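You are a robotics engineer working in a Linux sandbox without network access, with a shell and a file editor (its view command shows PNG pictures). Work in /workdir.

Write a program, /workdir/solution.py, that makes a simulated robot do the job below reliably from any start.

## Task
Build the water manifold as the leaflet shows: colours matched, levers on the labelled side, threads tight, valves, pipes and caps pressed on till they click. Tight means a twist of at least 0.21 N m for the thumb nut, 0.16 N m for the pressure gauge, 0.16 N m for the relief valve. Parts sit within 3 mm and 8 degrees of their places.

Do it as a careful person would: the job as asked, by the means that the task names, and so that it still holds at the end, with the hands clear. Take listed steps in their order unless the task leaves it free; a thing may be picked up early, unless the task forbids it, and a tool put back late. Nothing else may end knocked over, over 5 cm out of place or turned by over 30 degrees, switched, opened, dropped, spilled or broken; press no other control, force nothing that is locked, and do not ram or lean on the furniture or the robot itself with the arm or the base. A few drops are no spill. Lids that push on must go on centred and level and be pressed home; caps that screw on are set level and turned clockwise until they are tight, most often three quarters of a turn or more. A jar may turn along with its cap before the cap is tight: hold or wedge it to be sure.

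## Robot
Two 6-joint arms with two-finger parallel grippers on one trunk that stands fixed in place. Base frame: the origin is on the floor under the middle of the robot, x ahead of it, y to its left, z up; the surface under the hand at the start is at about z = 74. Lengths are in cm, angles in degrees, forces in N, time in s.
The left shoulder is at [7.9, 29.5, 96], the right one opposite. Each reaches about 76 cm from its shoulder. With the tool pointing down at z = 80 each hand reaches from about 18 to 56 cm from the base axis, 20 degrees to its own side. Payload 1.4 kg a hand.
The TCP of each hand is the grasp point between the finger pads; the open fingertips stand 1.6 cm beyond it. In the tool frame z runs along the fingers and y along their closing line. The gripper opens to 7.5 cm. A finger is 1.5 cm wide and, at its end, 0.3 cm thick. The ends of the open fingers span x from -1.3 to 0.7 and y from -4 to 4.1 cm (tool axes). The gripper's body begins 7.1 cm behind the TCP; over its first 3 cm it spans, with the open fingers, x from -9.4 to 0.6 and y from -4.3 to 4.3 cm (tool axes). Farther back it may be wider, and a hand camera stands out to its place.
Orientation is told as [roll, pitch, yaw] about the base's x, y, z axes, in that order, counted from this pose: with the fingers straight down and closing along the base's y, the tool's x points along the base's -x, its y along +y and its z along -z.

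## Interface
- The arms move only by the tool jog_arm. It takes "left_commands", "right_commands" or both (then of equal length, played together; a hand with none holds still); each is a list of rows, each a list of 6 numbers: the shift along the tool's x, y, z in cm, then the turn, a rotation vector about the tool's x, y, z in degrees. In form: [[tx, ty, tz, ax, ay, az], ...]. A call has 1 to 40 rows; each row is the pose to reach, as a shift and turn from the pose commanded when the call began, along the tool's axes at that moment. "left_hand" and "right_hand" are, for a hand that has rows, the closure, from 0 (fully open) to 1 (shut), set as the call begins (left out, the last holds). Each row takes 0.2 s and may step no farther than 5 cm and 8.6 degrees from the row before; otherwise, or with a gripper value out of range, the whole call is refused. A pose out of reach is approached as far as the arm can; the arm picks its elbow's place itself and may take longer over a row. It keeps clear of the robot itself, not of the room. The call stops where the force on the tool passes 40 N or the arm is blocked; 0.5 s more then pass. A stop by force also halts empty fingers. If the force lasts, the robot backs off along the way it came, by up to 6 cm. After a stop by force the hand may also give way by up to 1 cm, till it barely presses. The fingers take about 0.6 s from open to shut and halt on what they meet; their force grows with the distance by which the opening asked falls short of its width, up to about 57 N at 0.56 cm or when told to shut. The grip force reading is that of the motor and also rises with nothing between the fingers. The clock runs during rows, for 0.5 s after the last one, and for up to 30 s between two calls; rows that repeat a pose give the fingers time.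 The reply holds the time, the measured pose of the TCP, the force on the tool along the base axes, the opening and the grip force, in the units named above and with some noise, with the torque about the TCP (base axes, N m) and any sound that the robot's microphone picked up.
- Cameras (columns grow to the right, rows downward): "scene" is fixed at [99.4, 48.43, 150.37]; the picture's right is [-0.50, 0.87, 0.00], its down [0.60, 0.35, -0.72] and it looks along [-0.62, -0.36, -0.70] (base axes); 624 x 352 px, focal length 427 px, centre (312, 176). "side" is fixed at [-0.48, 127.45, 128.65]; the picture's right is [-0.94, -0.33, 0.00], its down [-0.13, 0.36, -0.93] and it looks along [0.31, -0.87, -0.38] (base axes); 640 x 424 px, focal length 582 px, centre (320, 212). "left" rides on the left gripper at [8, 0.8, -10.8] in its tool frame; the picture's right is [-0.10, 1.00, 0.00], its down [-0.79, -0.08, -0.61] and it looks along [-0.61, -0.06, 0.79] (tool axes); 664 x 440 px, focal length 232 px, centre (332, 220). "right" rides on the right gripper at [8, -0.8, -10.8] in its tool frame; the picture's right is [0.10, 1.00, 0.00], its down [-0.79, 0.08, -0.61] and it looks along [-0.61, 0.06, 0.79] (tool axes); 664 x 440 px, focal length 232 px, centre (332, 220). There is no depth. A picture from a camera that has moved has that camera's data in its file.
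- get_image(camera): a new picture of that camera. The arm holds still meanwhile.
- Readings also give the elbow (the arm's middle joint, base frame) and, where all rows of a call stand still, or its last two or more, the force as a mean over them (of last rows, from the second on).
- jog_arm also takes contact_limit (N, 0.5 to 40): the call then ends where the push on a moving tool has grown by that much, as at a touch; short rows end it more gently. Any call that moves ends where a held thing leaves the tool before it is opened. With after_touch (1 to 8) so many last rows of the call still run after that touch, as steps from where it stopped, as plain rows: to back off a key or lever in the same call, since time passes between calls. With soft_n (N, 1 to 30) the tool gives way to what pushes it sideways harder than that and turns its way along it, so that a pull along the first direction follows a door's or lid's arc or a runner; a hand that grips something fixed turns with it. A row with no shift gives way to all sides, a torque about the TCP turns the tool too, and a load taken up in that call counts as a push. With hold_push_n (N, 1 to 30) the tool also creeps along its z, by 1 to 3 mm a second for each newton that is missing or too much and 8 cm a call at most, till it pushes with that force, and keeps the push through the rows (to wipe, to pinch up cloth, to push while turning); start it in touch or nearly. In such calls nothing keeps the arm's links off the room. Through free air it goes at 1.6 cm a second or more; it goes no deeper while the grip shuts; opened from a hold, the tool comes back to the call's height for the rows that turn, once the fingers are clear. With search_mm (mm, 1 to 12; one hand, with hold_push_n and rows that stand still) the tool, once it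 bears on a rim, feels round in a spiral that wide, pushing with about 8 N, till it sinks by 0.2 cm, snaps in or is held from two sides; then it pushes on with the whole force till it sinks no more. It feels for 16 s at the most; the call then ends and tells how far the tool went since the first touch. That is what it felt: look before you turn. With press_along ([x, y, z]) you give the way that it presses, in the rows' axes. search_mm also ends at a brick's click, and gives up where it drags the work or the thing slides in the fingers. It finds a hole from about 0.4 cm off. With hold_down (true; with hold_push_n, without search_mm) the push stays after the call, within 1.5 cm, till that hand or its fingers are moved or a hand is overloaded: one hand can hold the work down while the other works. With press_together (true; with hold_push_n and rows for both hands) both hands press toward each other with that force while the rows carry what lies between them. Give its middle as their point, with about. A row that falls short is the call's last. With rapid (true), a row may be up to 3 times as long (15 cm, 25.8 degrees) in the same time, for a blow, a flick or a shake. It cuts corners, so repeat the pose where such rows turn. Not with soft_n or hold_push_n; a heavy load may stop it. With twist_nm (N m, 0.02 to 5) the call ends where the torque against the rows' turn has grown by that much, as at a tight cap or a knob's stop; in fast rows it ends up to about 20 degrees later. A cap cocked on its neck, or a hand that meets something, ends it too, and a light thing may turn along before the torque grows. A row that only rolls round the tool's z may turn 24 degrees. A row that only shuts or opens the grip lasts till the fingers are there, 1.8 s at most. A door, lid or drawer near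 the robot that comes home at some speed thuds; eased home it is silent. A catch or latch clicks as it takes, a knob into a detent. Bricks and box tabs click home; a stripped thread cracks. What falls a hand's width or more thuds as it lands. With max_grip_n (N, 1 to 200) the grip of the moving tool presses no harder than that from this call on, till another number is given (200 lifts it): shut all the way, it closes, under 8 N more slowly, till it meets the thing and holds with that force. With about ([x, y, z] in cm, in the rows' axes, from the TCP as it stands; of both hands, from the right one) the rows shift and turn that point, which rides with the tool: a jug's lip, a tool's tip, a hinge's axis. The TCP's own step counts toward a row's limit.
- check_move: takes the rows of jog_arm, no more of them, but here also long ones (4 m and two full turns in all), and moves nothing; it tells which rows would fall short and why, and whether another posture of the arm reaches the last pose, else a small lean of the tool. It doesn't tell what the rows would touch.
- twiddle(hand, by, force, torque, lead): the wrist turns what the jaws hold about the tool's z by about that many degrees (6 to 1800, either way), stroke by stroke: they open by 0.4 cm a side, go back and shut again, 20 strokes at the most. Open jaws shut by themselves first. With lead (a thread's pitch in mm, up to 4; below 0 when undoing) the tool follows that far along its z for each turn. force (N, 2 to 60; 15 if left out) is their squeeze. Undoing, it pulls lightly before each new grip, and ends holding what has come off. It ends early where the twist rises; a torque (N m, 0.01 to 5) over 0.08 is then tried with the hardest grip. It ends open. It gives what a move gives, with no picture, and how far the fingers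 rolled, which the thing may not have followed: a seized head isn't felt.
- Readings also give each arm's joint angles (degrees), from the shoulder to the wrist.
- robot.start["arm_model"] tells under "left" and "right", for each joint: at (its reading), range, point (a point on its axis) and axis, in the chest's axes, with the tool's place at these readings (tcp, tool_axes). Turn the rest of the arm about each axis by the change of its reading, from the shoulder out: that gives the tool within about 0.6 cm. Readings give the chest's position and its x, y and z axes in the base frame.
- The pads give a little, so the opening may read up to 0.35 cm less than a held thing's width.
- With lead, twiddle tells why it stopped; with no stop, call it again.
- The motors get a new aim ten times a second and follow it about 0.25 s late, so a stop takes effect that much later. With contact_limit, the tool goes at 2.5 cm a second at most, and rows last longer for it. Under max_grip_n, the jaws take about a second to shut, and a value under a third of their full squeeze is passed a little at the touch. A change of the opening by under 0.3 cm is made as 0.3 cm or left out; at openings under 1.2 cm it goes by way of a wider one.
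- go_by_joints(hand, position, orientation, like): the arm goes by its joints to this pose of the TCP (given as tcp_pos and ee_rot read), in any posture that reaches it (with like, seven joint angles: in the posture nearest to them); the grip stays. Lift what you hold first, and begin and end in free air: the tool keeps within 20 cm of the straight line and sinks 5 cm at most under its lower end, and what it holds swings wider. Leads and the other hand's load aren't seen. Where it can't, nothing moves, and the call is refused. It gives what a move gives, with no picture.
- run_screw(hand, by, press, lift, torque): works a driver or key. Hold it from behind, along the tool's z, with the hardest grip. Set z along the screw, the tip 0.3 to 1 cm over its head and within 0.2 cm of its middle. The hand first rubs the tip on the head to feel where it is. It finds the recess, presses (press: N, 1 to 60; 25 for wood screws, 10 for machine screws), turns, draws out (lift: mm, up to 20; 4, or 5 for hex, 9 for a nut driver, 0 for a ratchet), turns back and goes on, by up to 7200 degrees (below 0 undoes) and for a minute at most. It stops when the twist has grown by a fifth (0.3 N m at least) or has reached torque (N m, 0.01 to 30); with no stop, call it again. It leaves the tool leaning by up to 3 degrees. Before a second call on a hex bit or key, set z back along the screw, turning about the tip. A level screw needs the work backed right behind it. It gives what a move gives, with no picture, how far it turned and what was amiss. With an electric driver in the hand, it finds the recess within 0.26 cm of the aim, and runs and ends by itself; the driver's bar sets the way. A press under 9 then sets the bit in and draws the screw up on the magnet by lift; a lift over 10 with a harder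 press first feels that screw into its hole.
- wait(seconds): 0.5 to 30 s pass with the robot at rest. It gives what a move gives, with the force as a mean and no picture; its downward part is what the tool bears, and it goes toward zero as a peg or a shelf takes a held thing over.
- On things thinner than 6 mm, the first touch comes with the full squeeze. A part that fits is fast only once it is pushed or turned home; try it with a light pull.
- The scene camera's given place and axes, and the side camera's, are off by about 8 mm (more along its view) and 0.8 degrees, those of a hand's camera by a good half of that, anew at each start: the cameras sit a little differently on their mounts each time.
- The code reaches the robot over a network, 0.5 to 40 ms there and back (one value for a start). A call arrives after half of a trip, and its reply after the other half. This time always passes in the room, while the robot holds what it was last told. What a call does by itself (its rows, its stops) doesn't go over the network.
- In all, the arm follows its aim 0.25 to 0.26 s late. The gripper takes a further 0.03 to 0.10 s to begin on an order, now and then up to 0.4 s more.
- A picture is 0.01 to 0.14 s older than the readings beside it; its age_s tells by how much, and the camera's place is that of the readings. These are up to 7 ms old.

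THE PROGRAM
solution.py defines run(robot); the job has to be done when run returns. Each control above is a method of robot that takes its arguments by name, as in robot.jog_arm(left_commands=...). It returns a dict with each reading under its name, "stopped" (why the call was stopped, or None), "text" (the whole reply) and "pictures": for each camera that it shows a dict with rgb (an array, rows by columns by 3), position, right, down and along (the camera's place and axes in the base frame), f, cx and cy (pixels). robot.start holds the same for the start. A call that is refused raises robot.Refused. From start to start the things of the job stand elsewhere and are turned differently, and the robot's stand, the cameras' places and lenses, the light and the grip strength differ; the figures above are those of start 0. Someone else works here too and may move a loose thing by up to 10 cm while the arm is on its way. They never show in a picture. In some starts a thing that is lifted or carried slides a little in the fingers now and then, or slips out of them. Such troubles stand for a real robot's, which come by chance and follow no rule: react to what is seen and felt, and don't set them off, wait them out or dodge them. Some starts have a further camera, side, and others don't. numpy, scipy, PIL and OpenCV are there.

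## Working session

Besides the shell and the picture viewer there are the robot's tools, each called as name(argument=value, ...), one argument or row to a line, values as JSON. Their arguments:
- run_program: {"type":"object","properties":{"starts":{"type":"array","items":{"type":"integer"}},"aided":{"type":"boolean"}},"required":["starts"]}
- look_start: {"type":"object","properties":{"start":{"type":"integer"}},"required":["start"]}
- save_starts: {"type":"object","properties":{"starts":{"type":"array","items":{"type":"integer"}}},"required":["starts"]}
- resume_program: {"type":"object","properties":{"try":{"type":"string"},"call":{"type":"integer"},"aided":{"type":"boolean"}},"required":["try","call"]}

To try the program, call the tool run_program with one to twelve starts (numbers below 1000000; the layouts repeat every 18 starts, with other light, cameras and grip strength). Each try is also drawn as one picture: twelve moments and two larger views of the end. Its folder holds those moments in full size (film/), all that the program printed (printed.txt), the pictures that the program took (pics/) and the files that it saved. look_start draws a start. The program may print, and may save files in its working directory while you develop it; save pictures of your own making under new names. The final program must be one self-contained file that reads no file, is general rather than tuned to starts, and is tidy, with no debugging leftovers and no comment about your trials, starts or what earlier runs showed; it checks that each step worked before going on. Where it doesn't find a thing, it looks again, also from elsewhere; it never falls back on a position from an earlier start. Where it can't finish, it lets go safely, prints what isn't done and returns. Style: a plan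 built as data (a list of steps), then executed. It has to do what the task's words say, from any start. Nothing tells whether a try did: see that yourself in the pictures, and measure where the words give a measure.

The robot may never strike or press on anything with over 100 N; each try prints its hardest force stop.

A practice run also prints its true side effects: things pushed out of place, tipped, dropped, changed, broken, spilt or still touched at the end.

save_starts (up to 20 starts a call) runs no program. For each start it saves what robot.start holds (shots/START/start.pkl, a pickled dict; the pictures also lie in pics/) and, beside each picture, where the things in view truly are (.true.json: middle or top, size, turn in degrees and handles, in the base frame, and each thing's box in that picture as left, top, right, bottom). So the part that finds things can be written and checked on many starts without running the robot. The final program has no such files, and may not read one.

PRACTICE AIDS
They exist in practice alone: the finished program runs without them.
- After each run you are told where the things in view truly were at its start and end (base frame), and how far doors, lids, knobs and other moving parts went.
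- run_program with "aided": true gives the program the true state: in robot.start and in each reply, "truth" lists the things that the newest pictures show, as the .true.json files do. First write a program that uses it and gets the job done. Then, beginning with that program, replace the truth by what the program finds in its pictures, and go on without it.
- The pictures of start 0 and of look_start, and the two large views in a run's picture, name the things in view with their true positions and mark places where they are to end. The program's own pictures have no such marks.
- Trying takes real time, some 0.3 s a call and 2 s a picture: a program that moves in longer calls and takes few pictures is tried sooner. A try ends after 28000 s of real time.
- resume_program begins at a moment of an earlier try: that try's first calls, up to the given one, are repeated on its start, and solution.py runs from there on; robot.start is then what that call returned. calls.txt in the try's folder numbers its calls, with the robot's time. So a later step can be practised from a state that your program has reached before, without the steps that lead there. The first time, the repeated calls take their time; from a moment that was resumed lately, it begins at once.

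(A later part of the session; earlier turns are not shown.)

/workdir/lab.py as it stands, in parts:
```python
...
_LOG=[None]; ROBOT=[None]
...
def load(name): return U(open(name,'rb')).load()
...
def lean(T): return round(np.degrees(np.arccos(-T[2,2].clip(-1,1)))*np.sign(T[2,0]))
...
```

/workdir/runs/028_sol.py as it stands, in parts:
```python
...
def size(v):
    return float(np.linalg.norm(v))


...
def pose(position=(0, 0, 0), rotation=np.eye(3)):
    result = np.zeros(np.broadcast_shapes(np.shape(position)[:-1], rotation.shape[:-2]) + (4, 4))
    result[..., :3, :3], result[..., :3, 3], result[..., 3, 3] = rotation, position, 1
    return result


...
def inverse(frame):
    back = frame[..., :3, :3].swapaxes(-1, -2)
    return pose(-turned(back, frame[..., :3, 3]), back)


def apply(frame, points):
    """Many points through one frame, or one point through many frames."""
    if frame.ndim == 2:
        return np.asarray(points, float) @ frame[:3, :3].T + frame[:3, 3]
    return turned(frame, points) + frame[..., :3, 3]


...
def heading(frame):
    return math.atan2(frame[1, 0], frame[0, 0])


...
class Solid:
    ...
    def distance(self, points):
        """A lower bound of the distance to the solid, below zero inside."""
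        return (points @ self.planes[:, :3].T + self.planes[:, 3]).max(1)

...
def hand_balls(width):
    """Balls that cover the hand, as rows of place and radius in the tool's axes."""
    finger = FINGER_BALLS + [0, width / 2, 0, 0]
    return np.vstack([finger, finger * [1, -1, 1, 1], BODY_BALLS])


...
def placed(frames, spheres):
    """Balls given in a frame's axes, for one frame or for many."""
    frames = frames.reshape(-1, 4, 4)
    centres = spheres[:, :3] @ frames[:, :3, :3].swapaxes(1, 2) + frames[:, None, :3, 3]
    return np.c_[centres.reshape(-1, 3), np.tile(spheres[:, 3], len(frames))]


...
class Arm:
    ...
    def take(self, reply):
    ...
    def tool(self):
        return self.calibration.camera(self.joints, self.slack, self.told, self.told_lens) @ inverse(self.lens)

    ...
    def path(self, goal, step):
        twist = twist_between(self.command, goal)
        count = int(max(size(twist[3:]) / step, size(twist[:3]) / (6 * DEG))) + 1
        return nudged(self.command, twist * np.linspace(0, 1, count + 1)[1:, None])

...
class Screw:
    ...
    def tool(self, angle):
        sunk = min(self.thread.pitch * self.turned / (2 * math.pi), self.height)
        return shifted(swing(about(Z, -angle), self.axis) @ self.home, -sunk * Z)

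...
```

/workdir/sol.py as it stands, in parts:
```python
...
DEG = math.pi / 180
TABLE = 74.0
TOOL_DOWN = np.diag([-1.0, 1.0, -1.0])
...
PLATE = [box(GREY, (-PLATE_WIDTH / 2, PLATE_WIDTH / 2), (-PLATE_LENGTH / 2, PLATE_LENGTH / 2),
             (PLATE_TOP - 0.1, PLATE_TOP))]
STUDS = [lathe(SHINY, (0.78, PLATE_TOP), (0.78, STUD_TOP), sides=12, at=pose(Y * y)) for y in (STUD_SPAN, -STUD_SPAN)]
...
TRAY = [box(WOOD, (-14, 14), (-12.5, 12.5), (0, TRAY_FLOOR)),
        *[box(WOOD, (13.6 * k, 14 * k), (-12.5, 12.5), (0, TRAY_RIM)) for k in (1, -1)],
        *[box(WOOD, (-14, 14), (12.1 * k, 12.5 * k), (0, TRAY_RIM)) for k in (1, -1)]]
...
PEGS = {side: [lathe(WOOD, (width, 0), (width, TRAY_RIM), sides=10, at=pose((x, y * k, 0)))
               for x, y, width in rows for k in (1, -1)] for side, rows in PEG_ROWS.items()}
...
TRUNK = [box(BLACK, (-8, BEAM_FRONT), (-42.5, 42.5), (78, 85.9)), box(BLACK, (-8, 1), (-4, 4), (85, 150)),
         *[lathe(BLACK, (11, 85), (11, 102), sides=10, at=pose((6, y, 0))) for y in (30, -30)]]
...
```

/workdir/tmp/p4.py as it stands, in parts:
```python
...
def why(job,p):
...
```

View /workdir/tmp/a.png

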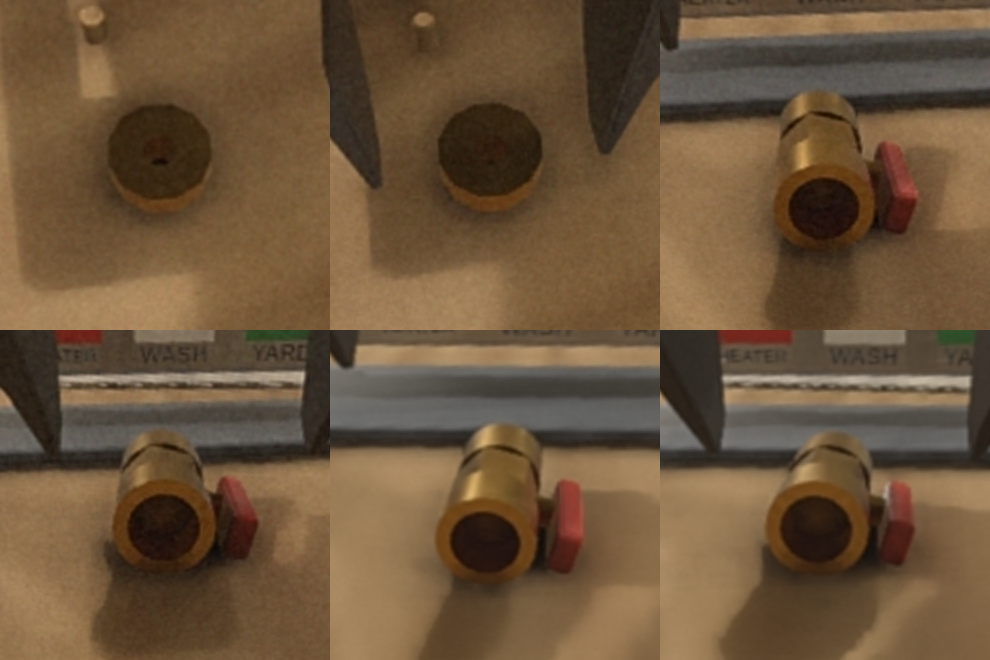

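```bash
cd /workdir; cat > tmp/gap.py <<'E'
from lab import *
import lab,rec,glob
def at(run,n):
    cks=sorted(int(f.split('_')[-1][:-4]) for f in glob.glob(run+'/ck_*.pkl')); return load(f'{run}/ck_{max(c for c in cks if c<=n)}.pkl')[1]
def nearest(arm,sc,skip=(),top=3):
    """closest (gap, thing, ball in tool axes)"""
    B=hand_balls(arm.width); W=placed(arm.tool,B); out=[]
    things=[('trunk',TRUNK,sc.trunk),('plate',PLATE+STUDS,sc.plate),*[('leaflet',*b) for b in sc.leaflet],*[('tray',TRAY+PEGS[k],f) for k,f in sc.trays.items()],*[(p.kind.name,*p.body) for p in sc.parts if p not in skip]]
    for name,solids,F in things:
        for i,s in enumerate(solids):
            d=s.distance(apply(inverse(F),W[:,:3]))-W[:,3]; k=d.argmin(); out.append((round(float(d[k]),2),f'{name}{i}',B[k,:3].round(1).tolist()))
    k=(W[:,2]-W[:,3]).argmin(); out.append((round(float(W[k,2]-W[k,3]-TABLE),2),'table',B[k,:3].round(1).tolist()))
    return sorted(out)[:top]
def show_gaps(run,side,ns,skip=None):
    run='runs/'+run; job=at(run,ns[0]); arm=job.arms[side=='r']; L={x[0]:x for x in rec.load(run)}; lab._LOG[0]=open('/dev/null','w'); arm.held=None
    for n in ns:
        r=L[n][3]
        if arm.side+'_tcp_pos' not in r: continue
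        arm.take(r); sk=[p for p in job.scene.parts if skip and skip in p.kind.name and size(p.centre-arm.tool[:3,3])<4]
        print(n,arm.tool[:3,3],'lean',lean(arm.tool),'yaw',round(heading(arm.tool@pose(rotation=TOOL_DOWN))/DEG),'w',arm.width,nearest(arm,job.scene,sk),r[arm.side+'_ft_force'],r[arm.side+'_moment'],(r['stopped'] or '')[:50])
    return job,L
E
./py - <<'E'
import sys; sys.path.insert(0,'tmp')
from gap import *
show_gaps('028_start43','r',[483,485,509,513,517,519,521,523,525,605,607])
show_gaps('028_start43','l',[328,329,393,394,395])
show_gaps('028_start42','l',[462,463,464,342,343])
E
sed -n '/^class Palette/,/^class Shot/p' src/30_vision.py; sed -n '1,/^def track/p' src/35_detect.py
```

```text
483 [50.33 -2.27 80.47] lean -20 yaw 55 w 3.52 [(0.33, 'manifold bar1', [-1.5, 2.0, 1.0]), (0.34, 'manifold bar0', [-1.5, 2.0, 1.0]), (0.91, 'manifold bar8', [-2.8, 2.1, -0.1])] [-6.4, -3.7, 0.7] [0.0, -0.06, -0.07] 
485 [50.24 -2.25 80.31] lean -20 yaw 54 w 3.52 [(0.3, 'manifold bar1', [-1.5, 2.0, 1.0]), (0.31, 'manifold bar0', [-1.5, 2.0, 1.0]), (0.81, 'manifold bar8', [-2.8, 2.1, -0.1])] [-0.4, 0.1, 0.9] [0.0, -0.01, -0.08] 
509 [50.36 -2.31 80.13] lean -20 yaw 55 w 3.5 [(0.26, 'manifold bar1', [-1.8, 2.0, 0.7]), (0.31, 'manifold bar0', [-1.8, 2.0, 0.7]), (0.76, 'manifold bar8', [-2.8, 2.1, -0.1])] [-8.7, -4.1, -0.2] [0.01, -0.1, -0.06] 
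513 [50.3  -2.31 80.  ] lean -20 yaw 55 w 3.55 [(0.17, 'manifold bar1', [-1.8, 2.1, 0.7]), (0.19, 'manifold bar0', [-1.8, 2.1, 0.7]), (0.77, 'manifold bar8', [-2.8, 2.1, -0.1])] [-6.3, -3.9, 0.0] [-0.02, -0.05, -0.05] 
517 [50.29 -2.29 79.99] lean -20 yaw 55 w 3.5 [(0.17, 'manifold bar1', [-1.8, 2.0, 0.7]), (0.18, 'manifold bar0', [-1.8, 2.0, 0.7]), (0.76, 'manifold bar8', [-2.8, 2.1, -0.1])] [-6.6, -3.8, 0.1] [0.0, -0.08, -0.06] 
519 [50.42 -2.21 80.12] lean -20 yaw 55 w 3.48 [(0.27, 'manifold bar1', [-1.5, 2.0, 1.0]), (0.28, 'manifold bar0', [-1.5, 2.0, 1.0]), (0.64, 'manifold bar8', [-2.8, 2.1, -0.1])] [-2.5, -1.3, 0.3] [0.01, -0.07, -0.04] 
521 [50.66 -1.77 80.06] lean -22 yaw 43 w 3.55 [(-0.08, 'manifold bar0', [-1.0, 2.0, 1.4]), (0.01, 'manifold bar1', [-1.5, 2.1, 1.0]), (0.45, 'manifold bar8', [-2.3, 2.1, 0.3])] [8.9, 5.5, -1.8] [-0.09, 0.76, -1.51] 
523 [50.36 -2.33 80.02] lean -20 yaw 55 w 3.5 [(0.22, 'manifold bar1', [-1.8, 2.0, 0.7]), (0.23, 'manifold bar0', [-1.8, 2.0, 0.7]), (0.79, 'manifold bar8', [-2.8, 2.1, -0.1])] [-8.6, -4.5, 0.0] [-0.01, -0.09, -0.05] 
525 [50.38 -2.28 79.94] lean -20 yaw 55 w 3.52 [(0.15, 'manifold bar1', [-1.8, 2.1, 0.7]), (0.16, 'manifold bar0', [-1.8, 2.1, 0.7]), (0.71, 'manifold bar8', [-2.8, 2.1, -0.1])] [-8.4, -5.1, -0.1] [-0.01, -0.04, -0.07] 
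605 [50.49 -2.29 79.63] lean -20 yaw 55 w 3.5 [(0.17, 'manifold bar0', [-1.8, 2.0, 0.7]), (0.17, 'manifold bar1', [-1.8, 2.0, 0.7]), (0.46, 'manifold bar4', [0.6, 1.8, 1.6])] [0.0, 0.2, -0.6] [-0.02, -0.06, -0.05] 
607 [50.49 -2.35 79.63] lean -20 yaw 54 w 3.5 [(0.23, 'manifold bar1', [-1.8, 2.0, 0.7]), (0.24, 'manifold bar0', [-1.8, 2.0, 0.7]), (0.46, 'manifold bar4', [0.6, 1.8, 1.6])] [-4.1, -1.5, 0.6] [0.0, -0.02, -0.07] 
328 [50.74 28.39 80.37] lean 0 yaw 56 w 2.5 [(0.58, 'manifold bar1', [0.5, -1.8, 0.1]), (0.59, 'manifold bar0', [0.5, -1.8, 0.1]), (0.92, 'plate1', [-0.7, 1.2, 1.6])] [-3.8, -2.2, -0.7] [0.06, 0.34, 0.1] 
329 [51.09 28.32 80.11] lean 0 yaw 120 w 4.2 [(0.3, 'manifold bar0', [0.5, 2.5, 1.0]), (0.34, 'manifold bar1', [0.7, 2.1, 0.4]), (0.82, 'manifold bar5', [0.6, 2.1, 1.6])] [-0.1, -0.2, -1.0] [-0.04, -0.02, -0.05] 
393 [51.15 28.31 79.87] lean 0 yaw 120 w 4.17 [(0.25, 'manifold bar0', [0.5, 2.5, 1.0]), (0.33, 'manifold bar1', [0.5, 2.6, 0.1]), (0.73, 'manifold bar5', [0.6, 2.1, 1.6])] [6.7, 1.0, -1.3] [0.04, 0.04, -0.05] 
394 [50.83 28.35 79.82] lean 0 yaw 57 w 2.52 [(0.53, 'manifold bar1', [0.5, -1.9, -0.3]), (0.54, 'manifold bar0', [0.5, -1.9, -0.3]), (0.78, 'manifold bar3', [-0.7, 1.3, 1.6])] [-3.0, -0.9, 0.4] [0.01, 0.03, 0.26] 
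395 [51.06 28.17 79.75] lean 0 yaw 120 w 4.22 [(0.19, 'manifold bar0', [0.6, 2.1, 1.6]), (0.19, 'manifold bar1', [0.7, 2.1, -0.1]), (0.66, 'manifold bar5', [0.6, 2.1, 1.6])] [-5.4, 0.4, 0.3] [0.03, -0.06, -0.08] 
462 [44.69  0.31 79.71] lean -20 yaw -59 w 3.99 [(0.45, 'manifold bar1', [0.6, 2.0, -0.5]), (0.46, 'manifold bar0', [0.6, 2.0, -0.5]), (0.57, 'manifold bar4', [0.6, -2.0, 1.6])] [-2.6, 1.9, 0.1] [0.01, 0.08, -0.08] 
463 [45.19  0.14 79.72] lean -20 yaw -119 w 2.51 [(0.37, 'manifold bar1', [0.5, -1.9, -0.3]), (0.38, 'manifold bar0', [0.5, -1.9, -0.3]), (0.54, 'plate2', [-0.7, -1.3, 1.6])] [-6.0, 2.5, -2.2] [0.0, -0.05, 0.1] 
464 [44.66  0.22 79.79] lean -20 yaw -60 w 3.91 [(0.39, 'manifold bar1', [0.6, 2.0, -0.5]), (0.4, 'manifold bar0', [0.6, 2.0, -0.5]), (0.65, 'manifold bar4', [0.6, -2.0, 1.6])] [4.0, -2.8, -0.4] [0.01, 0.04, -0.1] 
342 [44.78 29.63 79.93] lean 6 yaw 54 w 2.62 [(-0.2, 'thumb nut0', [-0.7, 1.3, 1.6]), (0.37, 'thumb nut1', [-0.7, 1.3, 1.6]), (0.46, 'manifold bar1', [0.5, -1.9, -0.3])] [-3.8, -1.4, -1.3] [0.13, 0.33, 0.06] 
343 [45.11 29.72 79.88] lean 5 yaw 118 w 4.22 [(0.33, 'manifold bar0', [0.5, 2.6, 0.6]), (0.37, 'manifold bar1', [0.5, 2.6, 0.1]), (0.54, 'thumb nut0', [-0.7, 2.1, 1.6])] [-0.3, 0.6, -1.3] [-0.05, -0.01, -0.04] 
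class Palette:
    """Tells colours apart in one camera's pictures, with the wooden table as the reference."""

    LEVELS = 56
    STEPS = np.round(np.sqrt(np.arange(256) / 255) * (LEVELS - 1)).astype(np.int32)

    def __init__(self, wood):
        self.wood = unit(wood)
        values = 255 * np.linspace(0, 1, self.LEVELS) ** 2
        logs = np.log(np.c_[tuple(combinations(values, values, values))] + 6) - np.log(wood + 6)
        logs[:, 1:] -= logs[:, :1]
        density = np.zeros((COLOURS, len(logs)))
        for colour, weight, *numbers in SHADES:
            root = np.zeros((3, 3))
            root[np.tril_indices(3)] = numbers[3:]
            apart = (logs - numbers[:3]) @ np.linalg.inv(root).T
            density[colour] += weight / root.diagonal().prod() * (1 + dot(apart, apart) / 12) ** -7.5
        density[WOOD] *= 4
        second, first = np.sort(density, axis=0)[-2:]
        rival = np.where(density == first, second, first)
        self.table = np.round(255 * density / (density + 0.3 * rival + 0.02)).astype(np.uint8)
        self.table[SHINY] = 128

    def index(self, rgb):
        steps = self.STEPS[cv2.GaussianBlur(rgb, (0, 0), 0.6)]
        return (steps[..., 0] * self.LEVELS + steps[..., 1]) * self.LEVELS + steps[..., 2]


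class Shot:
# ---------------------------------------------------------------- finding parts

SPINS = pose(rotation=about(Z, -15 * DEG * np.arange(24)))


def lattice(step, count):
    """Level shifts on a square grid, the shortest first."""
    shifts = np.c_[tuple(combinations(*[step * np.arange(-count, count + 1)] * 2, [0]))]
    return shifts[np.argsort(dot(shifts, shifts))]


def likeness(shot, kind, frame, mask, shifts=np.zeros((1, 3))):
    """How much a picture looks like a part at a pose, for each of some shifts of it.

    Gives the agreement (1 at best), the share of the part that is in view, and its area in square cm.
    """
    centre = apply(frame, kind.middle) + shifts.mean(0)
    points, colours, count, area = kind.face(unit(centre - shot.origin) @ frame[:3, :3])
    local = ((apply(frame, points) - shot.origin) @ shot.camera[:3, :3]).astype(np.float32)
    local = local + (shifts @ shot.camera[:3, :3]).astype(np.float32)[:, None]
    columns, rows = shot.cells(shot.centre + shot.focal * local[..., :2] / np.maximum(local[..., 2:], 0.5))
    shown = mask[rows, columns]
    odds = shot.palette.table[colours, shot.shades[rows, columns]] * shown / np.float32(255)
    seen, spill = shown[:, :count].mean(1), odds[:, count:].sum(1) / (shown[:, count:].sum(1) + 1)
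    return 2 * odds[:, :count].mean(1) - seen * (1 + spill * (0.6 + spill)), seen, area


def best_shots(shots, point, count=3):
    """The few pictures that show a place best."""
    near = point + np.array([[0, 0, 0], [2, 0, 0], [-2, 0, 0], [0, 2, 0], [0, -2, 0], [0, 0, 2]])
    seen = [shot for shot in shots if shot.shows(near).sum() >= 4]
    return sorted(seen, key=lambda shot: size(point - shot.origin) ** 2 / max(shot.origin[2] - point[2], 1)
                  + 5 * (~shot.shows(near)).sum())[:count]


def postures(kind, tumbled):
    """The ways in which a part may rest, each with its middle over the origin. Squat parts stand unless tumbled."""
    count = 90 if kind is BAR else 16
    for rest in kind.rests if tumbled or kind.height > 4.5 else kind.rests[:1]:
        level = abs(rest[2, 2]) > 0.99
        for yaw in np.arange(1 if level and not kind.keyed else count) * 2 * math.pi / count:
            yield pose(rotation=about(Z, yaw)) @ rest


def polish(shot, kind, frame, mask):
    """Slides and turns a part on its floor till the picture fits best."""
    level = abs(frame[2, 2]) > 0.99 and not kind.keyed
    for step in (0.25, 0.12):
        shifts = lattice(step, 2)
        turns = [0] if level else step / kind.reach * np.array([0, -1, 1, -2, 2])
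        frames = [swing(about(Z, yaw), apply(frame, kind.middle)) @ frame for yaw in turns]
        scores = np.array([likeness(shot, kind, each, mask, shifts)[0] for each in frames])
        best, shift = np.unravel_index(scores.argmax(), scores.shape)
        frame = shifted(frames[best], shifts[shift])
    return frame


def turn_lever(shot, kind, frame, mask):
    """Turns a valve about its axis till its lever is where the picture shows it. Other parts stay as they are."""
    if kind not in VALVES.values():
        return frame
    turns = np.arange(-60, 61, 5) * DEG
    frames = frame @ pose(rotation=about(Z, turns))
    return frames[np.argmax([likeness(shot, kind, each, mask)[0][0] for each in frames] - 0.15 * abs(turns))]


class Sighting:
    """A part as it may be seen in some pictures. Each picture's pose is a little off, so each has its own frame."""

    def __init__(self, kind, frame, shot, shots, masks):
        self.kind, self.frames = kind, {shot: polish(shot, kind, frame, masks[shot])}
        frame, shifts = self.frames[shot], lattice(0.25, 4)
        for other in best_shots(shots, apply(frame, kind.middle)):
            if other is not shot:
                scores = likeness(other, kind, frame, masks[other], shifts)[0] - 0.15 * dot(shifts, shifts)
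                self.frames[other] = shifted(frame, shifts[scores.argmax()])
        self.part, self.edges = Part(kind, frame), None
        self.weigh(masks)

    def weigh(self, masks):
        agreement, seen, area = np.array([np.hstack(likeness(shot, self.kind, frame, masks[shot]))
                                          for shot, frame in self.frames.items()]).T
        self.share = agreement.sum() / max(seen.sum(), 0.8, 0.5 * len(seen))
        self.worth = max(self.share, 0) * area.mean() * (1 if self.edges is None else 0.2 + 0.8 * self.edges)
        self.worth *= 1 if self.part.frame[2, 2] > 0.9 else 0.9 if self.kind.height > 4.5 else 0.7

    def trace(self, masks, others):
        """Fits the part to its edges in each picture and notes how many of them are where they should be."""
        fits = {shot: refine([shot], self.kind.solids, frame, rest_spread(self.kind, frame, up=0.2), others, (3, 1.5))
                for shot, frame in self.frames.items()}
        self.edges = sum(fit.hits for fit in fits.values()) / (1 + sum(fit.total for fit in fits.values()))
        self.frames = {shot: fit.frame for shot, fit in fits.items()}
        self.part.frame = self.frames[best_shots(self.frames, self.part.centre)[0] if len(fits) > 1 else next(iter(fits))]
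        self.weigh(masks)


def proposals(shots, kind, places, masks, tumbled):
    """Likely sightings of a part with its middle over some of these places."""
    found, frames = [], list(postures(kind, tumbled))
    tiles = np.unique(np.floor(places[:, :2] / 6), axis=0, return_inverse=True)[1].ravel()
    for tile in np.unique(tiles):
        shifts = places[tiles == tile]
        for shot in best_shots(shots, shifts.mean(0) + Z, 2):
            scores = np.array([likeness(shot, kind, frame, masks[shot], shifts)[0] for frame in frames])
            for _ in range(4):
                best, shift = np.unravel_index(scores.argmax(), scores.shape)
                if scores[best, shift] < 0.1:
                    break
                found.append(Sighting(kind, shifted(frames[best], shifts[shift]), shot, shots, masks))
                alike = np.array([frame[:3, 2] @ frames[best][:3, 2] > 0.5 and (frame[:3, 0] @ frames[best][:3, 0] > 0.3
                                                                               or not kind.keyed) for frame in frames])
                scores[np.ix_(alike, np.linalg.norm(shifts - shifts[shift], axis=1) < 1.8)] = -1
    return found


def hints(shots, masks, colour, places):
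    """Which places of a level grid have this colour somewhere above them."""
    best = 0
    for height in (1.0, 2.2, 3.6):
        points = places + Z * height
        shown = np.array([shot.shows(points, masks[shot]) & (np.linalg.norm(points - shot.origin, axis=-1) < 45)
                          for shot in shots])
        odds = np.array([shot.odds_at(colour, shot.project(points)) for shot in shots])
        best = np.maximum(best, (odds * shown).sum(0) / np.maximum(shown.sum(0), 1))
    return best > 0.35


def overlap(first, second):
    """Whether two parts' solids run deep into each other."""
    if size(first.centre - second.centre) > first.kind.reach + second.kind.reach:
        return False
    for a, b in ((first, second), (second, first)):
        points = apply(inverse(b.frame) @ a.frame, np.vstack([a.kind.skin, a.kind.middle]))
        if min(solid.distance(points).min() for solid in b.kind.solids) < -0.55:
            return True
    return False


def find_parts(shots, scene, wanted, area, tumbled):
    """Looks for parts that are not yet known, in the area that some places span. Wanted counts them by kind."""
    cell, known = 0.45, scene.parts
    places = np.stack(np.meshgrid(*(np.arange(area[:, k].min() - 1, area[:, k].max() + 1, cell) for k in (0, 1)), [0],
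                                  indexing="ij"), -1)[:, :, 0]
    places[..., 2] = scene.floor(places)
    others = [part.body for part in known] + scene.leaflet + [scene.beam]
    masks = {shot: shot.open * (1 - shot.cover(others)) for shot in shots}
    colours = {kind: {solid.colour for solid in kind.solids} - {SHINY} for kind in wanted}
    apart = {colour: cell * ndimage.distance_transform_edt(~hints(shots, masks, colour, places))
             for colour in set().union(*colours.values())}
    candidates = []
    for kind in wanted:
        distances = np.sort([apart[colour] for colour in colours[kind]], axis=0)
        near = (distances[0] < 0.5) & (distances[:2].max(0) < kind.reach - 0.3)
        if kind is BAR:
            near = (apart[BRIGHT] < 0.4) & (apart[COPPER] < 5)
        candidates += proposals(shots, kind, places[near], masks, tumbled)
    found = []
    while candidates := [each for each in candidates if each.share > 0.25]:
        best = max(candidates, key=lambda each: each.worth)
        part = best.part
        if sum(each.kind is part.kind for each in found) >= wanted[part.kind] or any(
                overlap(part, other) for other in [*known, *found]):
            candidates.remove(best)
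            continue
        if best.edges is None:
            best.trace(masks, [each.body for each in [*known, *found]])
            continue
        candidates.remove(best)
        log('  found', part.kind.name, part.centre, part.frame[2, 2].round(2), round(best.share, 2), round(best.edges, 2))
        for shot in shots:
            masks[shot] = masks[shot] * (1 - shot.cover([(part.kind.solids, best.frames.get(shot, part.frame))]))
        for each in candidates:
            if size(each.part.centre - part.centre) < each.kind.reach + part.kind.reach + 4:
                each.weigh(masks)
        found.append(part)
    return found


def clear_view(shot, scene, part):
    """The pixels of a picture in which nothing can stand before a part."""
    nearer = [other.body for other in scene.parts
              if size(other.centre - shot.origin) < size(part.centre - shot.origin) - 1]
    return shot.open * (1 - shot.cover(nearer + [scene.beam] * int(shot.origin[0] < part.centre[0])))


def track(shots, scene, part, slack=1.2):
```

```bash
cd /workdir; ./py - <<'E'
import sys; sys.path.insert(0,'tmp')
from gap import *
from p4 import why
job=at('runs/028_start43',1000); lab._LOG[0]=sys.stdout
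for p in job.scene.parts:
    if p.kind in (VALVES['white'],VALVES['green']): why(job,p); print(p.centre,p.frame[:3,2],'foot',apply(job.arms[0].calibration.foot,job.arms[0].chain.points[0]))
job=at('runs/028_start51',294); 
why(job,[p for p in job.scene.parts if p.kind is BAR][0])
E
W=190 ./lg 028_start51 120 300 "step \[\|sink\|held\|rivals" | head -50
```

```text
white lever valve rel [17.43 26.63  1.29] zrow [ 0.28 -0.96  0.  ] rests [array([0., 0., 1.]), array([0.28, 0.96, 0.  ]), array([ 0.28, -0.96,  0.  ])]
   {}
[64.2  41.66 75.29] [0.9  0.43 0.  ] foot [ 6.69 30.06 91.8 ]
green lever valve rel [16.73 37.7   1.15] zrow [ 0.28 -0.96 -0.  ] rests [array([0., 0., 1.]), array([0.28, 0.96, 0.  ]), array([ 0.28, -0.96,  0.  ])]
   {}
[62.44 52.61 75.15] [ 1.   -0.03 -0.  ] foot [ 6.69 30.06 91.8 ]
manifold bar rel [-16.54   2.23   1.85] zrow [-0. -0.  1.] rests [array([0., 0., 1.])]
   {('left', 5.97, ('trunk',)): 5, ('left', 5.97, ()): 11, ('right', 5.97, ('trunk',)): 2, ('right', 5.97, ()): 6}
[120] leaflet 0.83 [0. 0. -4. 16.21 -8.62 0. ]
[120] found manifold bar [29.56 -1.04 76.18] 1.0 0.67 0.7
[120] found blue lever valve [45.71 34.52 75.79] 0.0 0.87 0.77
[120] found pressure gauge [28.75 -29.94 77.03] 1.0 0.63 0.76
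[120] found green lever valve [45.17 42.42 77.07] 1.0 0.94 0.88
[120] found red lever valve [57.18 39.75 75.27] 0.0 0.81 0.74
[120] found white lever valve [59.51 32.91 75.14] -0.0 0.75 0.73
[120] found red pipe [35.26 -50.19 75.12] 0.04 0.83 0.82
[120] found green pipe [47.52 -36.35 77.86] 1.0 0.9 0.89
[120] found blue pipe [54.88 -38.52 74.77] 0.04 0.83 0.79
[120] found relief valve [27.03 -39.8 75.72] 0.11 0.73 0.73
[120] found test cap [42.54 -50.17 75. ] 1.0 0.87 0.99
[120] found test cap [39.49 -40.53 75.32] 1.0 0.81 0.99
[120] found test cap [40.33 -24.94 75.36] 1.0 0.79 0.97
[120] found thumb nut [30.26 41.96 75.27] 1.0 0.94 0.9
[120] found white pipe [47.92 -25.02 77.86] 1.0 0.69 0.8
[120] found test cap [34.36 -29.59 75.44] 1.0 0.78 0.98
[120] found thumb nut [36.21 46.22 74.83] 1.0 0.77 0.73
[120] found spacer sleeve [29.1 32.8 75.55] 1.0 0.7 0.92
[120] found spacer sleeve [30.3 25.48 75.58] 1.0 0.66 0.91
[120] survey 18 missing [] trays {1: array([0. , -4.5 , 32.75]), -1: array([0. , -6.25, -32.5 ])}
[120] checkpoint prepared real 163 cpu 19
[120] checkpoint == spacer at the inlet end sim 171.9 rss 207
[120] carry spacer sleeve [30.3 25.48 75.58] 1.0 l w2.17 -5>-5
[124] track spacer sleeve -1.0 0.0 [0. 0. 0. 0.38 0.25 0. ]
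[124] TROUBLE spacer at the inlet end the spacer sleeve is not where it was 
[124] checkpoint == spacer at the inlet end sim 189.4 rss 207
[135] found spacer sleeve [33.53 21.66 75.39] 1.0 0.91 0.9
[135] survey 3 missing [] trays {1: array([0. , -4.5 , 32.75]), -1: array([0. , -6.25, -32.5 ])}
[135] carry spacer sleeve [33.53 21.66 75.39] 1.0 l w2.17 -5>-5
[138] track spacer sleeve 0.84 0.88 [0. 0.02 -0. 0.04 0.06 -0.04]
[142] track spacer sleeve 0.9 0.94 [-0. 0.01 -0. 0.01 -0.01 0.06]
[143] down [-0.06 0.42 -0.19 -0.02 0.02 0.08] open 4.78 F[-1. 2. 3.]
[144] shut 2.09 2.17 [0.13 0.31 -0.1 0.01 0.07 0.13]
[151] mount 185 190 [0.04 0.02 0.09 0.08 0.01 0.08]
[154] mount 187 192 [0. 0.04 0.12 0.07 -0.02 0.06]
[173] inspect [45, 45, 11] 63 [0.38 -0.4 0. 0.01 -0.03 0.08] mount 180 195 T(0.0 15.2 0.9 t0 y-177)
[173] checkpoint == spacer at the far end sim 238.1 rss 207
[173] carry spacer sleeve [29.06 32.72 75.73] 1.0 l w2.17 -40>-40
[176] track spacer sleeve 0.93 0.97 [-0.01 -0.03 0. 0.26 0.03 -0.35]
[181] track spacer sleeve 0.99 0.96 [-0.03 -0.01 -0. 0.02 0.01 -0. ]
[185] !! left stopped in row 1 (left hand): the force on the tool passed its limit at 45 N (the readings are from after the stop) [-1. -1.4 3.2]
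[185] TROUBLE spacer at the far end the left arm was stopped: stopped in row 1 (left hand): the force on the tool passed its limit at 45 N (the readings are from after the stop) 
[187] checkpoint == spacer at the far end sim 253.9 rss 207
[187] carry spacer sleeve [29.34 32.75 75.38] 1.0 l w2.17 -35>-35
[190] track spacer sleeve 0.95 1.0 [0.02 -0.01 0. -0.06 0.19 0. ]
[195] track spacer sleeve 0.95 0.96 [-0.01 -0.01 -0. 0.02 -0.06 0.04]
[197] down [0.39 -0.02 -0.34 0.01 0.03 0.01] open 2.68 F[0. -0. -1.]
[198] shut 2.1 2.17 [-0.01 0.07 -0.38 0.01 0. 0.03]
[205] mount 105 110 [0.42 0.17 0.01 -0.05 0.22 -0.12]
```

```bash
cd /workdir; ls; wc -l src/*.py; cat lab.py; cat lg; cat ed.py; cat build.sh
```

```text
__pycache__
ba.py
ba2.py
build.sh
colours.py
data.py
dev.py
ed.py
em.py
em2.py
geo.py
kin.py
lab.py
lagdata.py
lg
pics
py
rec.py
recal.py
resume.txt
runs
shots
show.py
sol.py
solution.py
src
start0
tmp
zs.py
   131 src/10_geometry.py
    69 src/20_solids.py
   167 src/25_parts.py
    33 src/27_colours.py
   227 src/30_vision.py
   230 src/35_detect.py
   144 src/40_arm.py
   100 src/45_scene.py
   235 src/50_motion.py
   238 src/60_world.py
   222 src/70_plan.py
   282 src/80_skills.py
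   175 src/85_joints.py
   257 src/90_job.py
  2510 total
"""dev harness: logging, checkpoints, fake robot for offline planning"""
import sys,os,pickle,time,traceback
sys.path.insert(0,'/workdir')
import sol,rec
from sol import *
np.set_printoptions(precision=2,suppress=True,linewidth=190)
BYNAME={k.name:k for k in STOCK}
_LOG=[None]; ROBOT=[None]
def log(*a):
    if _LOG[0] is None: _LOG[0]=open('dbg.txt','a')
    print(f'[{ROBOT[0].n if ROBOT[0] else 0}]',*a,file=_LOG[0],flush=True)
class P(pickle.Pickler):
    def persistent_id(s,o):
        if isinstance(o,Kind): return ('kind',o.name)
        if isinstance(o,(rec.Rec,Replay)): return ('robot',)
class U(pickle.Unpickler):
    def persistent_load(s,p): return BYNAME[p[1]] if p[0]=='kind' else ROBOT[0]
def save(obj,name): P(open(name,'wb')).dump(obj)
def load(name): return U(open(name,'rb')).load()
def checkpoint(state,tag=''):
    save((ROBOT[0].n,state),f'ck_{ROBOT[0].n}.pkl'); log('checkpoint',tag)
def begin(robot):
    """wraps the robot; gives the saved state when resumed"""
    ROBOT[0]=rec.Rec(robot)
    if robot.start['time']>0:
        n,state=load(open('/workdir/resume.txt').read().strip()); ROBOT[0].n=n
        return ROBOT[0],state
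    return ROBOT[0],None
class Fake:
    """a robot that stands still, for offline planning"""
    def __init__(s,start=0): s.start=pickle.load(open(f'/workdir/shots/{start}/start.pkl','rb'))
    def wait(s,**k): return s.start
    def get_image(s,camera): return s.start
def tw(a,b):
    d=twist_between(a,b); return np.r_[d[:3]/DEG,d[3:]]
def debug(shot,bodies,p,tag='',half=4.5):
    import show,cv2
    if ROBOT[0] is None: return
    im=np.hstack([show.zoom(shot,[],p,half,300),show.zoom(shot,bodies,p,half,300)])
    cv2.putText(im,tag,(50,14),0,.5,(0,255,255),1); cv2.imwrite(f'z_{ROBOT[0].n:04d}.png',im[:,:,::-1])
LAST={}; FORCE={}; PLATE0=[None]
def heard(r): return ' '.join(l for l in r['text'].split('\n') if l.startswith('heard'))
def log_force(arm,F,r):
    FORCE[arm.side]=F; LAST[0]=r
    if ROBOT[0] and (r.get('stopped') and 'twist' not in r['stopped'] or heard(r) and 'snap' not in heard(r)): log('   !!',arm.side,r.get('stopped'),heard(r),F)
def force(arm): return 'F'+str(FORCE[arm.side].round(0))
def truth(arm,kind=None):
    """true places of things of the held kind that are near the tool, from the plate's middle"""
    kind=kind or (arm.held and arm.held.kind); T=LAST[0].get('truth') or []
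    for t in T:
        if 'plate' in t['name']: PLATE0[0]=np.array([*t['centre'][:2],74])
    if not kind or PLATE0[0] is None: return ''
    c=[t for t in T if t['name']==kind.name and size(np.array(t['centre'])-arm.told[:3,3])<12]
    if not c: return ''
    t=min(c,key=lambda t:size(np.array(t['centre'])-arm.told[:3,3]))
    return 'T(%.1f %.1f %.1f t%d y%d)'%(*(np.array(t['centre'])-PLATE0[0])[:2],t['foot_top_z'][0]-74,t['tilt'],t['yaw'])
def log_plan(costs,hops,n):
    if hops>1: log('  plan failed: start',np.isfinite(costs[0]).sum((1,2)),'goal',np.isfinite(costs[1]).sum((1,2)),'stops',len(costs)-2,'checked',n)
def lean(T): return round(np.degrees(np.arccos(-T[2,2].clip(-1,1)))*np.sign(T[2,0]))
def carry_text(c): return f"{c.arm.side[0]} w{c.grasp.width} {lean(c.start@c.grasp.frame)}>{lean(c.end@c.grasp.frame)}"+(' SHOVE' if c.shove else '')+('' if c.final else f" stop{c.end[:2,3].round()}{'u' if c.end[2,2]>.9 else ''}")
def log_carry(fitting,part,c): log(' carry',part.kind.name,part.centre,round(part.frame[2,2],2),carry_text(c))
T0=time.time()
def rss():
    import resource; return resource.getrusage(resource.RUSAGE_SELF).ru_maxrss//1024
def log_step(job,fitting):
    if ROBOT[0]: checkpoint(job,f'== {fitting.name} real {time.time()-T0:.0f} cpu {time.process_time():.0f} sim {LAST[0]["time"] if LAST else 0} rss {rss()}')
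def log_trouble(fitting,t): log('TROUBLE',fitting and fitting.name,t,'' if isinstance(t,Trouble) else traceback.format_exc())
def log_survey(job,shots):
    log('survey',len(shots),'missing',[k.name for k in job.scene.missing()],'trays',{k:tw(job.scene.plate,v)[2:5] for k,v in job.scene.trays.items()})
for _n in 'log tw debug heard log_force force truth log_plan log_carry log_step log_trouble log_survey'.split(): setattr(sol,_n,globals()[_n])
def replay_shot(run,n,arm):
    """the Shot that arm.look() gave at call n of a recorded run"""
    import dev
    for m,cam,p,last in dev.shots(run):
        if m==n:
            p=dict(p); p['rgb']=dev.rgb(p)
            class R:
                def wait(s,**k): return last
                def get_image(s,camera): return {'pictures':{camera:p}}
            arm.robot=R(); arm.joints=None; sh=arm.look(); return sh,p.get('truth')
def main(robot,steps=None,only=None):
    """like sol.run, but resumable"""
    robot,job=begin(robot)
    try:
        try:
            if job is None: job=Job(robot); job.prepare(); checkpoint(job,f'prepared real {time.time()-T0:.0f} cpu {time.process_time():.0f}')
            for step in PLAN[:steps]: job.do([f for f in step if only is None or f.name in only])
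        except Trouble as t: log('GIVING UP',t)
        job.finish(); checkpoint(job,f'end real {time.time()-T0:.0f} cpu {time.process_time():.0f} done {len(job.done)}')
    except Exception: log('CRASH',traceback.format_exc())
class Replay:
    """feeds a recorded run's replies back, from call n on"""
    class Refused(Exception): pass
    def __init__(s,run,n=0):
        import dev
        s.L={x[0]:x for x in rec.load(run)}; s.n=n; s.pics={(m,c):p for m,c,p,l in dev.shots(run)}
        s.start=s.L[0][3]
    def __getattr__(s,name):
        if name.startswith('__'): raise AttributeError(name)
        def call(**kw):
            import dev
            s.n+=1; n,nm,k,r=s.L[s.n]; assert nm==name,(n,nm,name)
            if name=='get_image': r=dict(r); c=kw['camera']; p=dict(s.pics[n,c]); p['rgb']=dev.rgb(p); r['pictures']={c:p}
            return r
        return call
def offline(run,ck=None):
    """a Job (or None) wired to a replay of a run; logs go to stdout"""
    run=run if '/' in run else __import__('glob').glob('/workdir/runs/'+run)[0]
    ROBOT[0]=Replay(run,ck or 0); _LOG[0]=sys.stdout; os.makedirs('/workdir/tmp/off',exist_ok=True); run=os.path.abspath(run)
    job=load(f'{run}/ck_{ck}.pkl')[1] if ck else None
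    os.chdir('/workdir/tmp/off'); os.system('rm -f z_*.png'); return job
#!/bin/bash
# lg RUN from to [grep -v pattern]: log lines between two call numbers
awk -v a=$2 -v b=$3 '{n=$1; gsub(/[\[\]]/,"",n); if (n+0>=a && n+0<=b) print}' /workdir/runs/$1/dbg.txt | sed 's/; the commanded pose is now the measured one//; s/real .* sim/sim/; s/  */ /g; s/\[ /[/g' | grep -v "${4:-xxxx}" | cut -c1-${W:-170}
def sub(f,a,b,n=1):
    import glob
    f=glob.glob('/workdir/src/'+f+'*')[0]; s=open(f).read(); assert a in s,(f,a); open(f,'w').write(s.replace(a,b,n))
def between(f,a,b,new):
    import glob
    f=glob.glob('/workdir/src/'+f+'*')[0]; s=open(f).read(); i=s.index(a); j=s.index(b,i+1) if b else len(s); open(f,'w').write(s[:i]+new+s[j:])
#!/bin/bash
cd /workdir; cat src/*.py > sol.py; python3 -m py_compile sol.py
```

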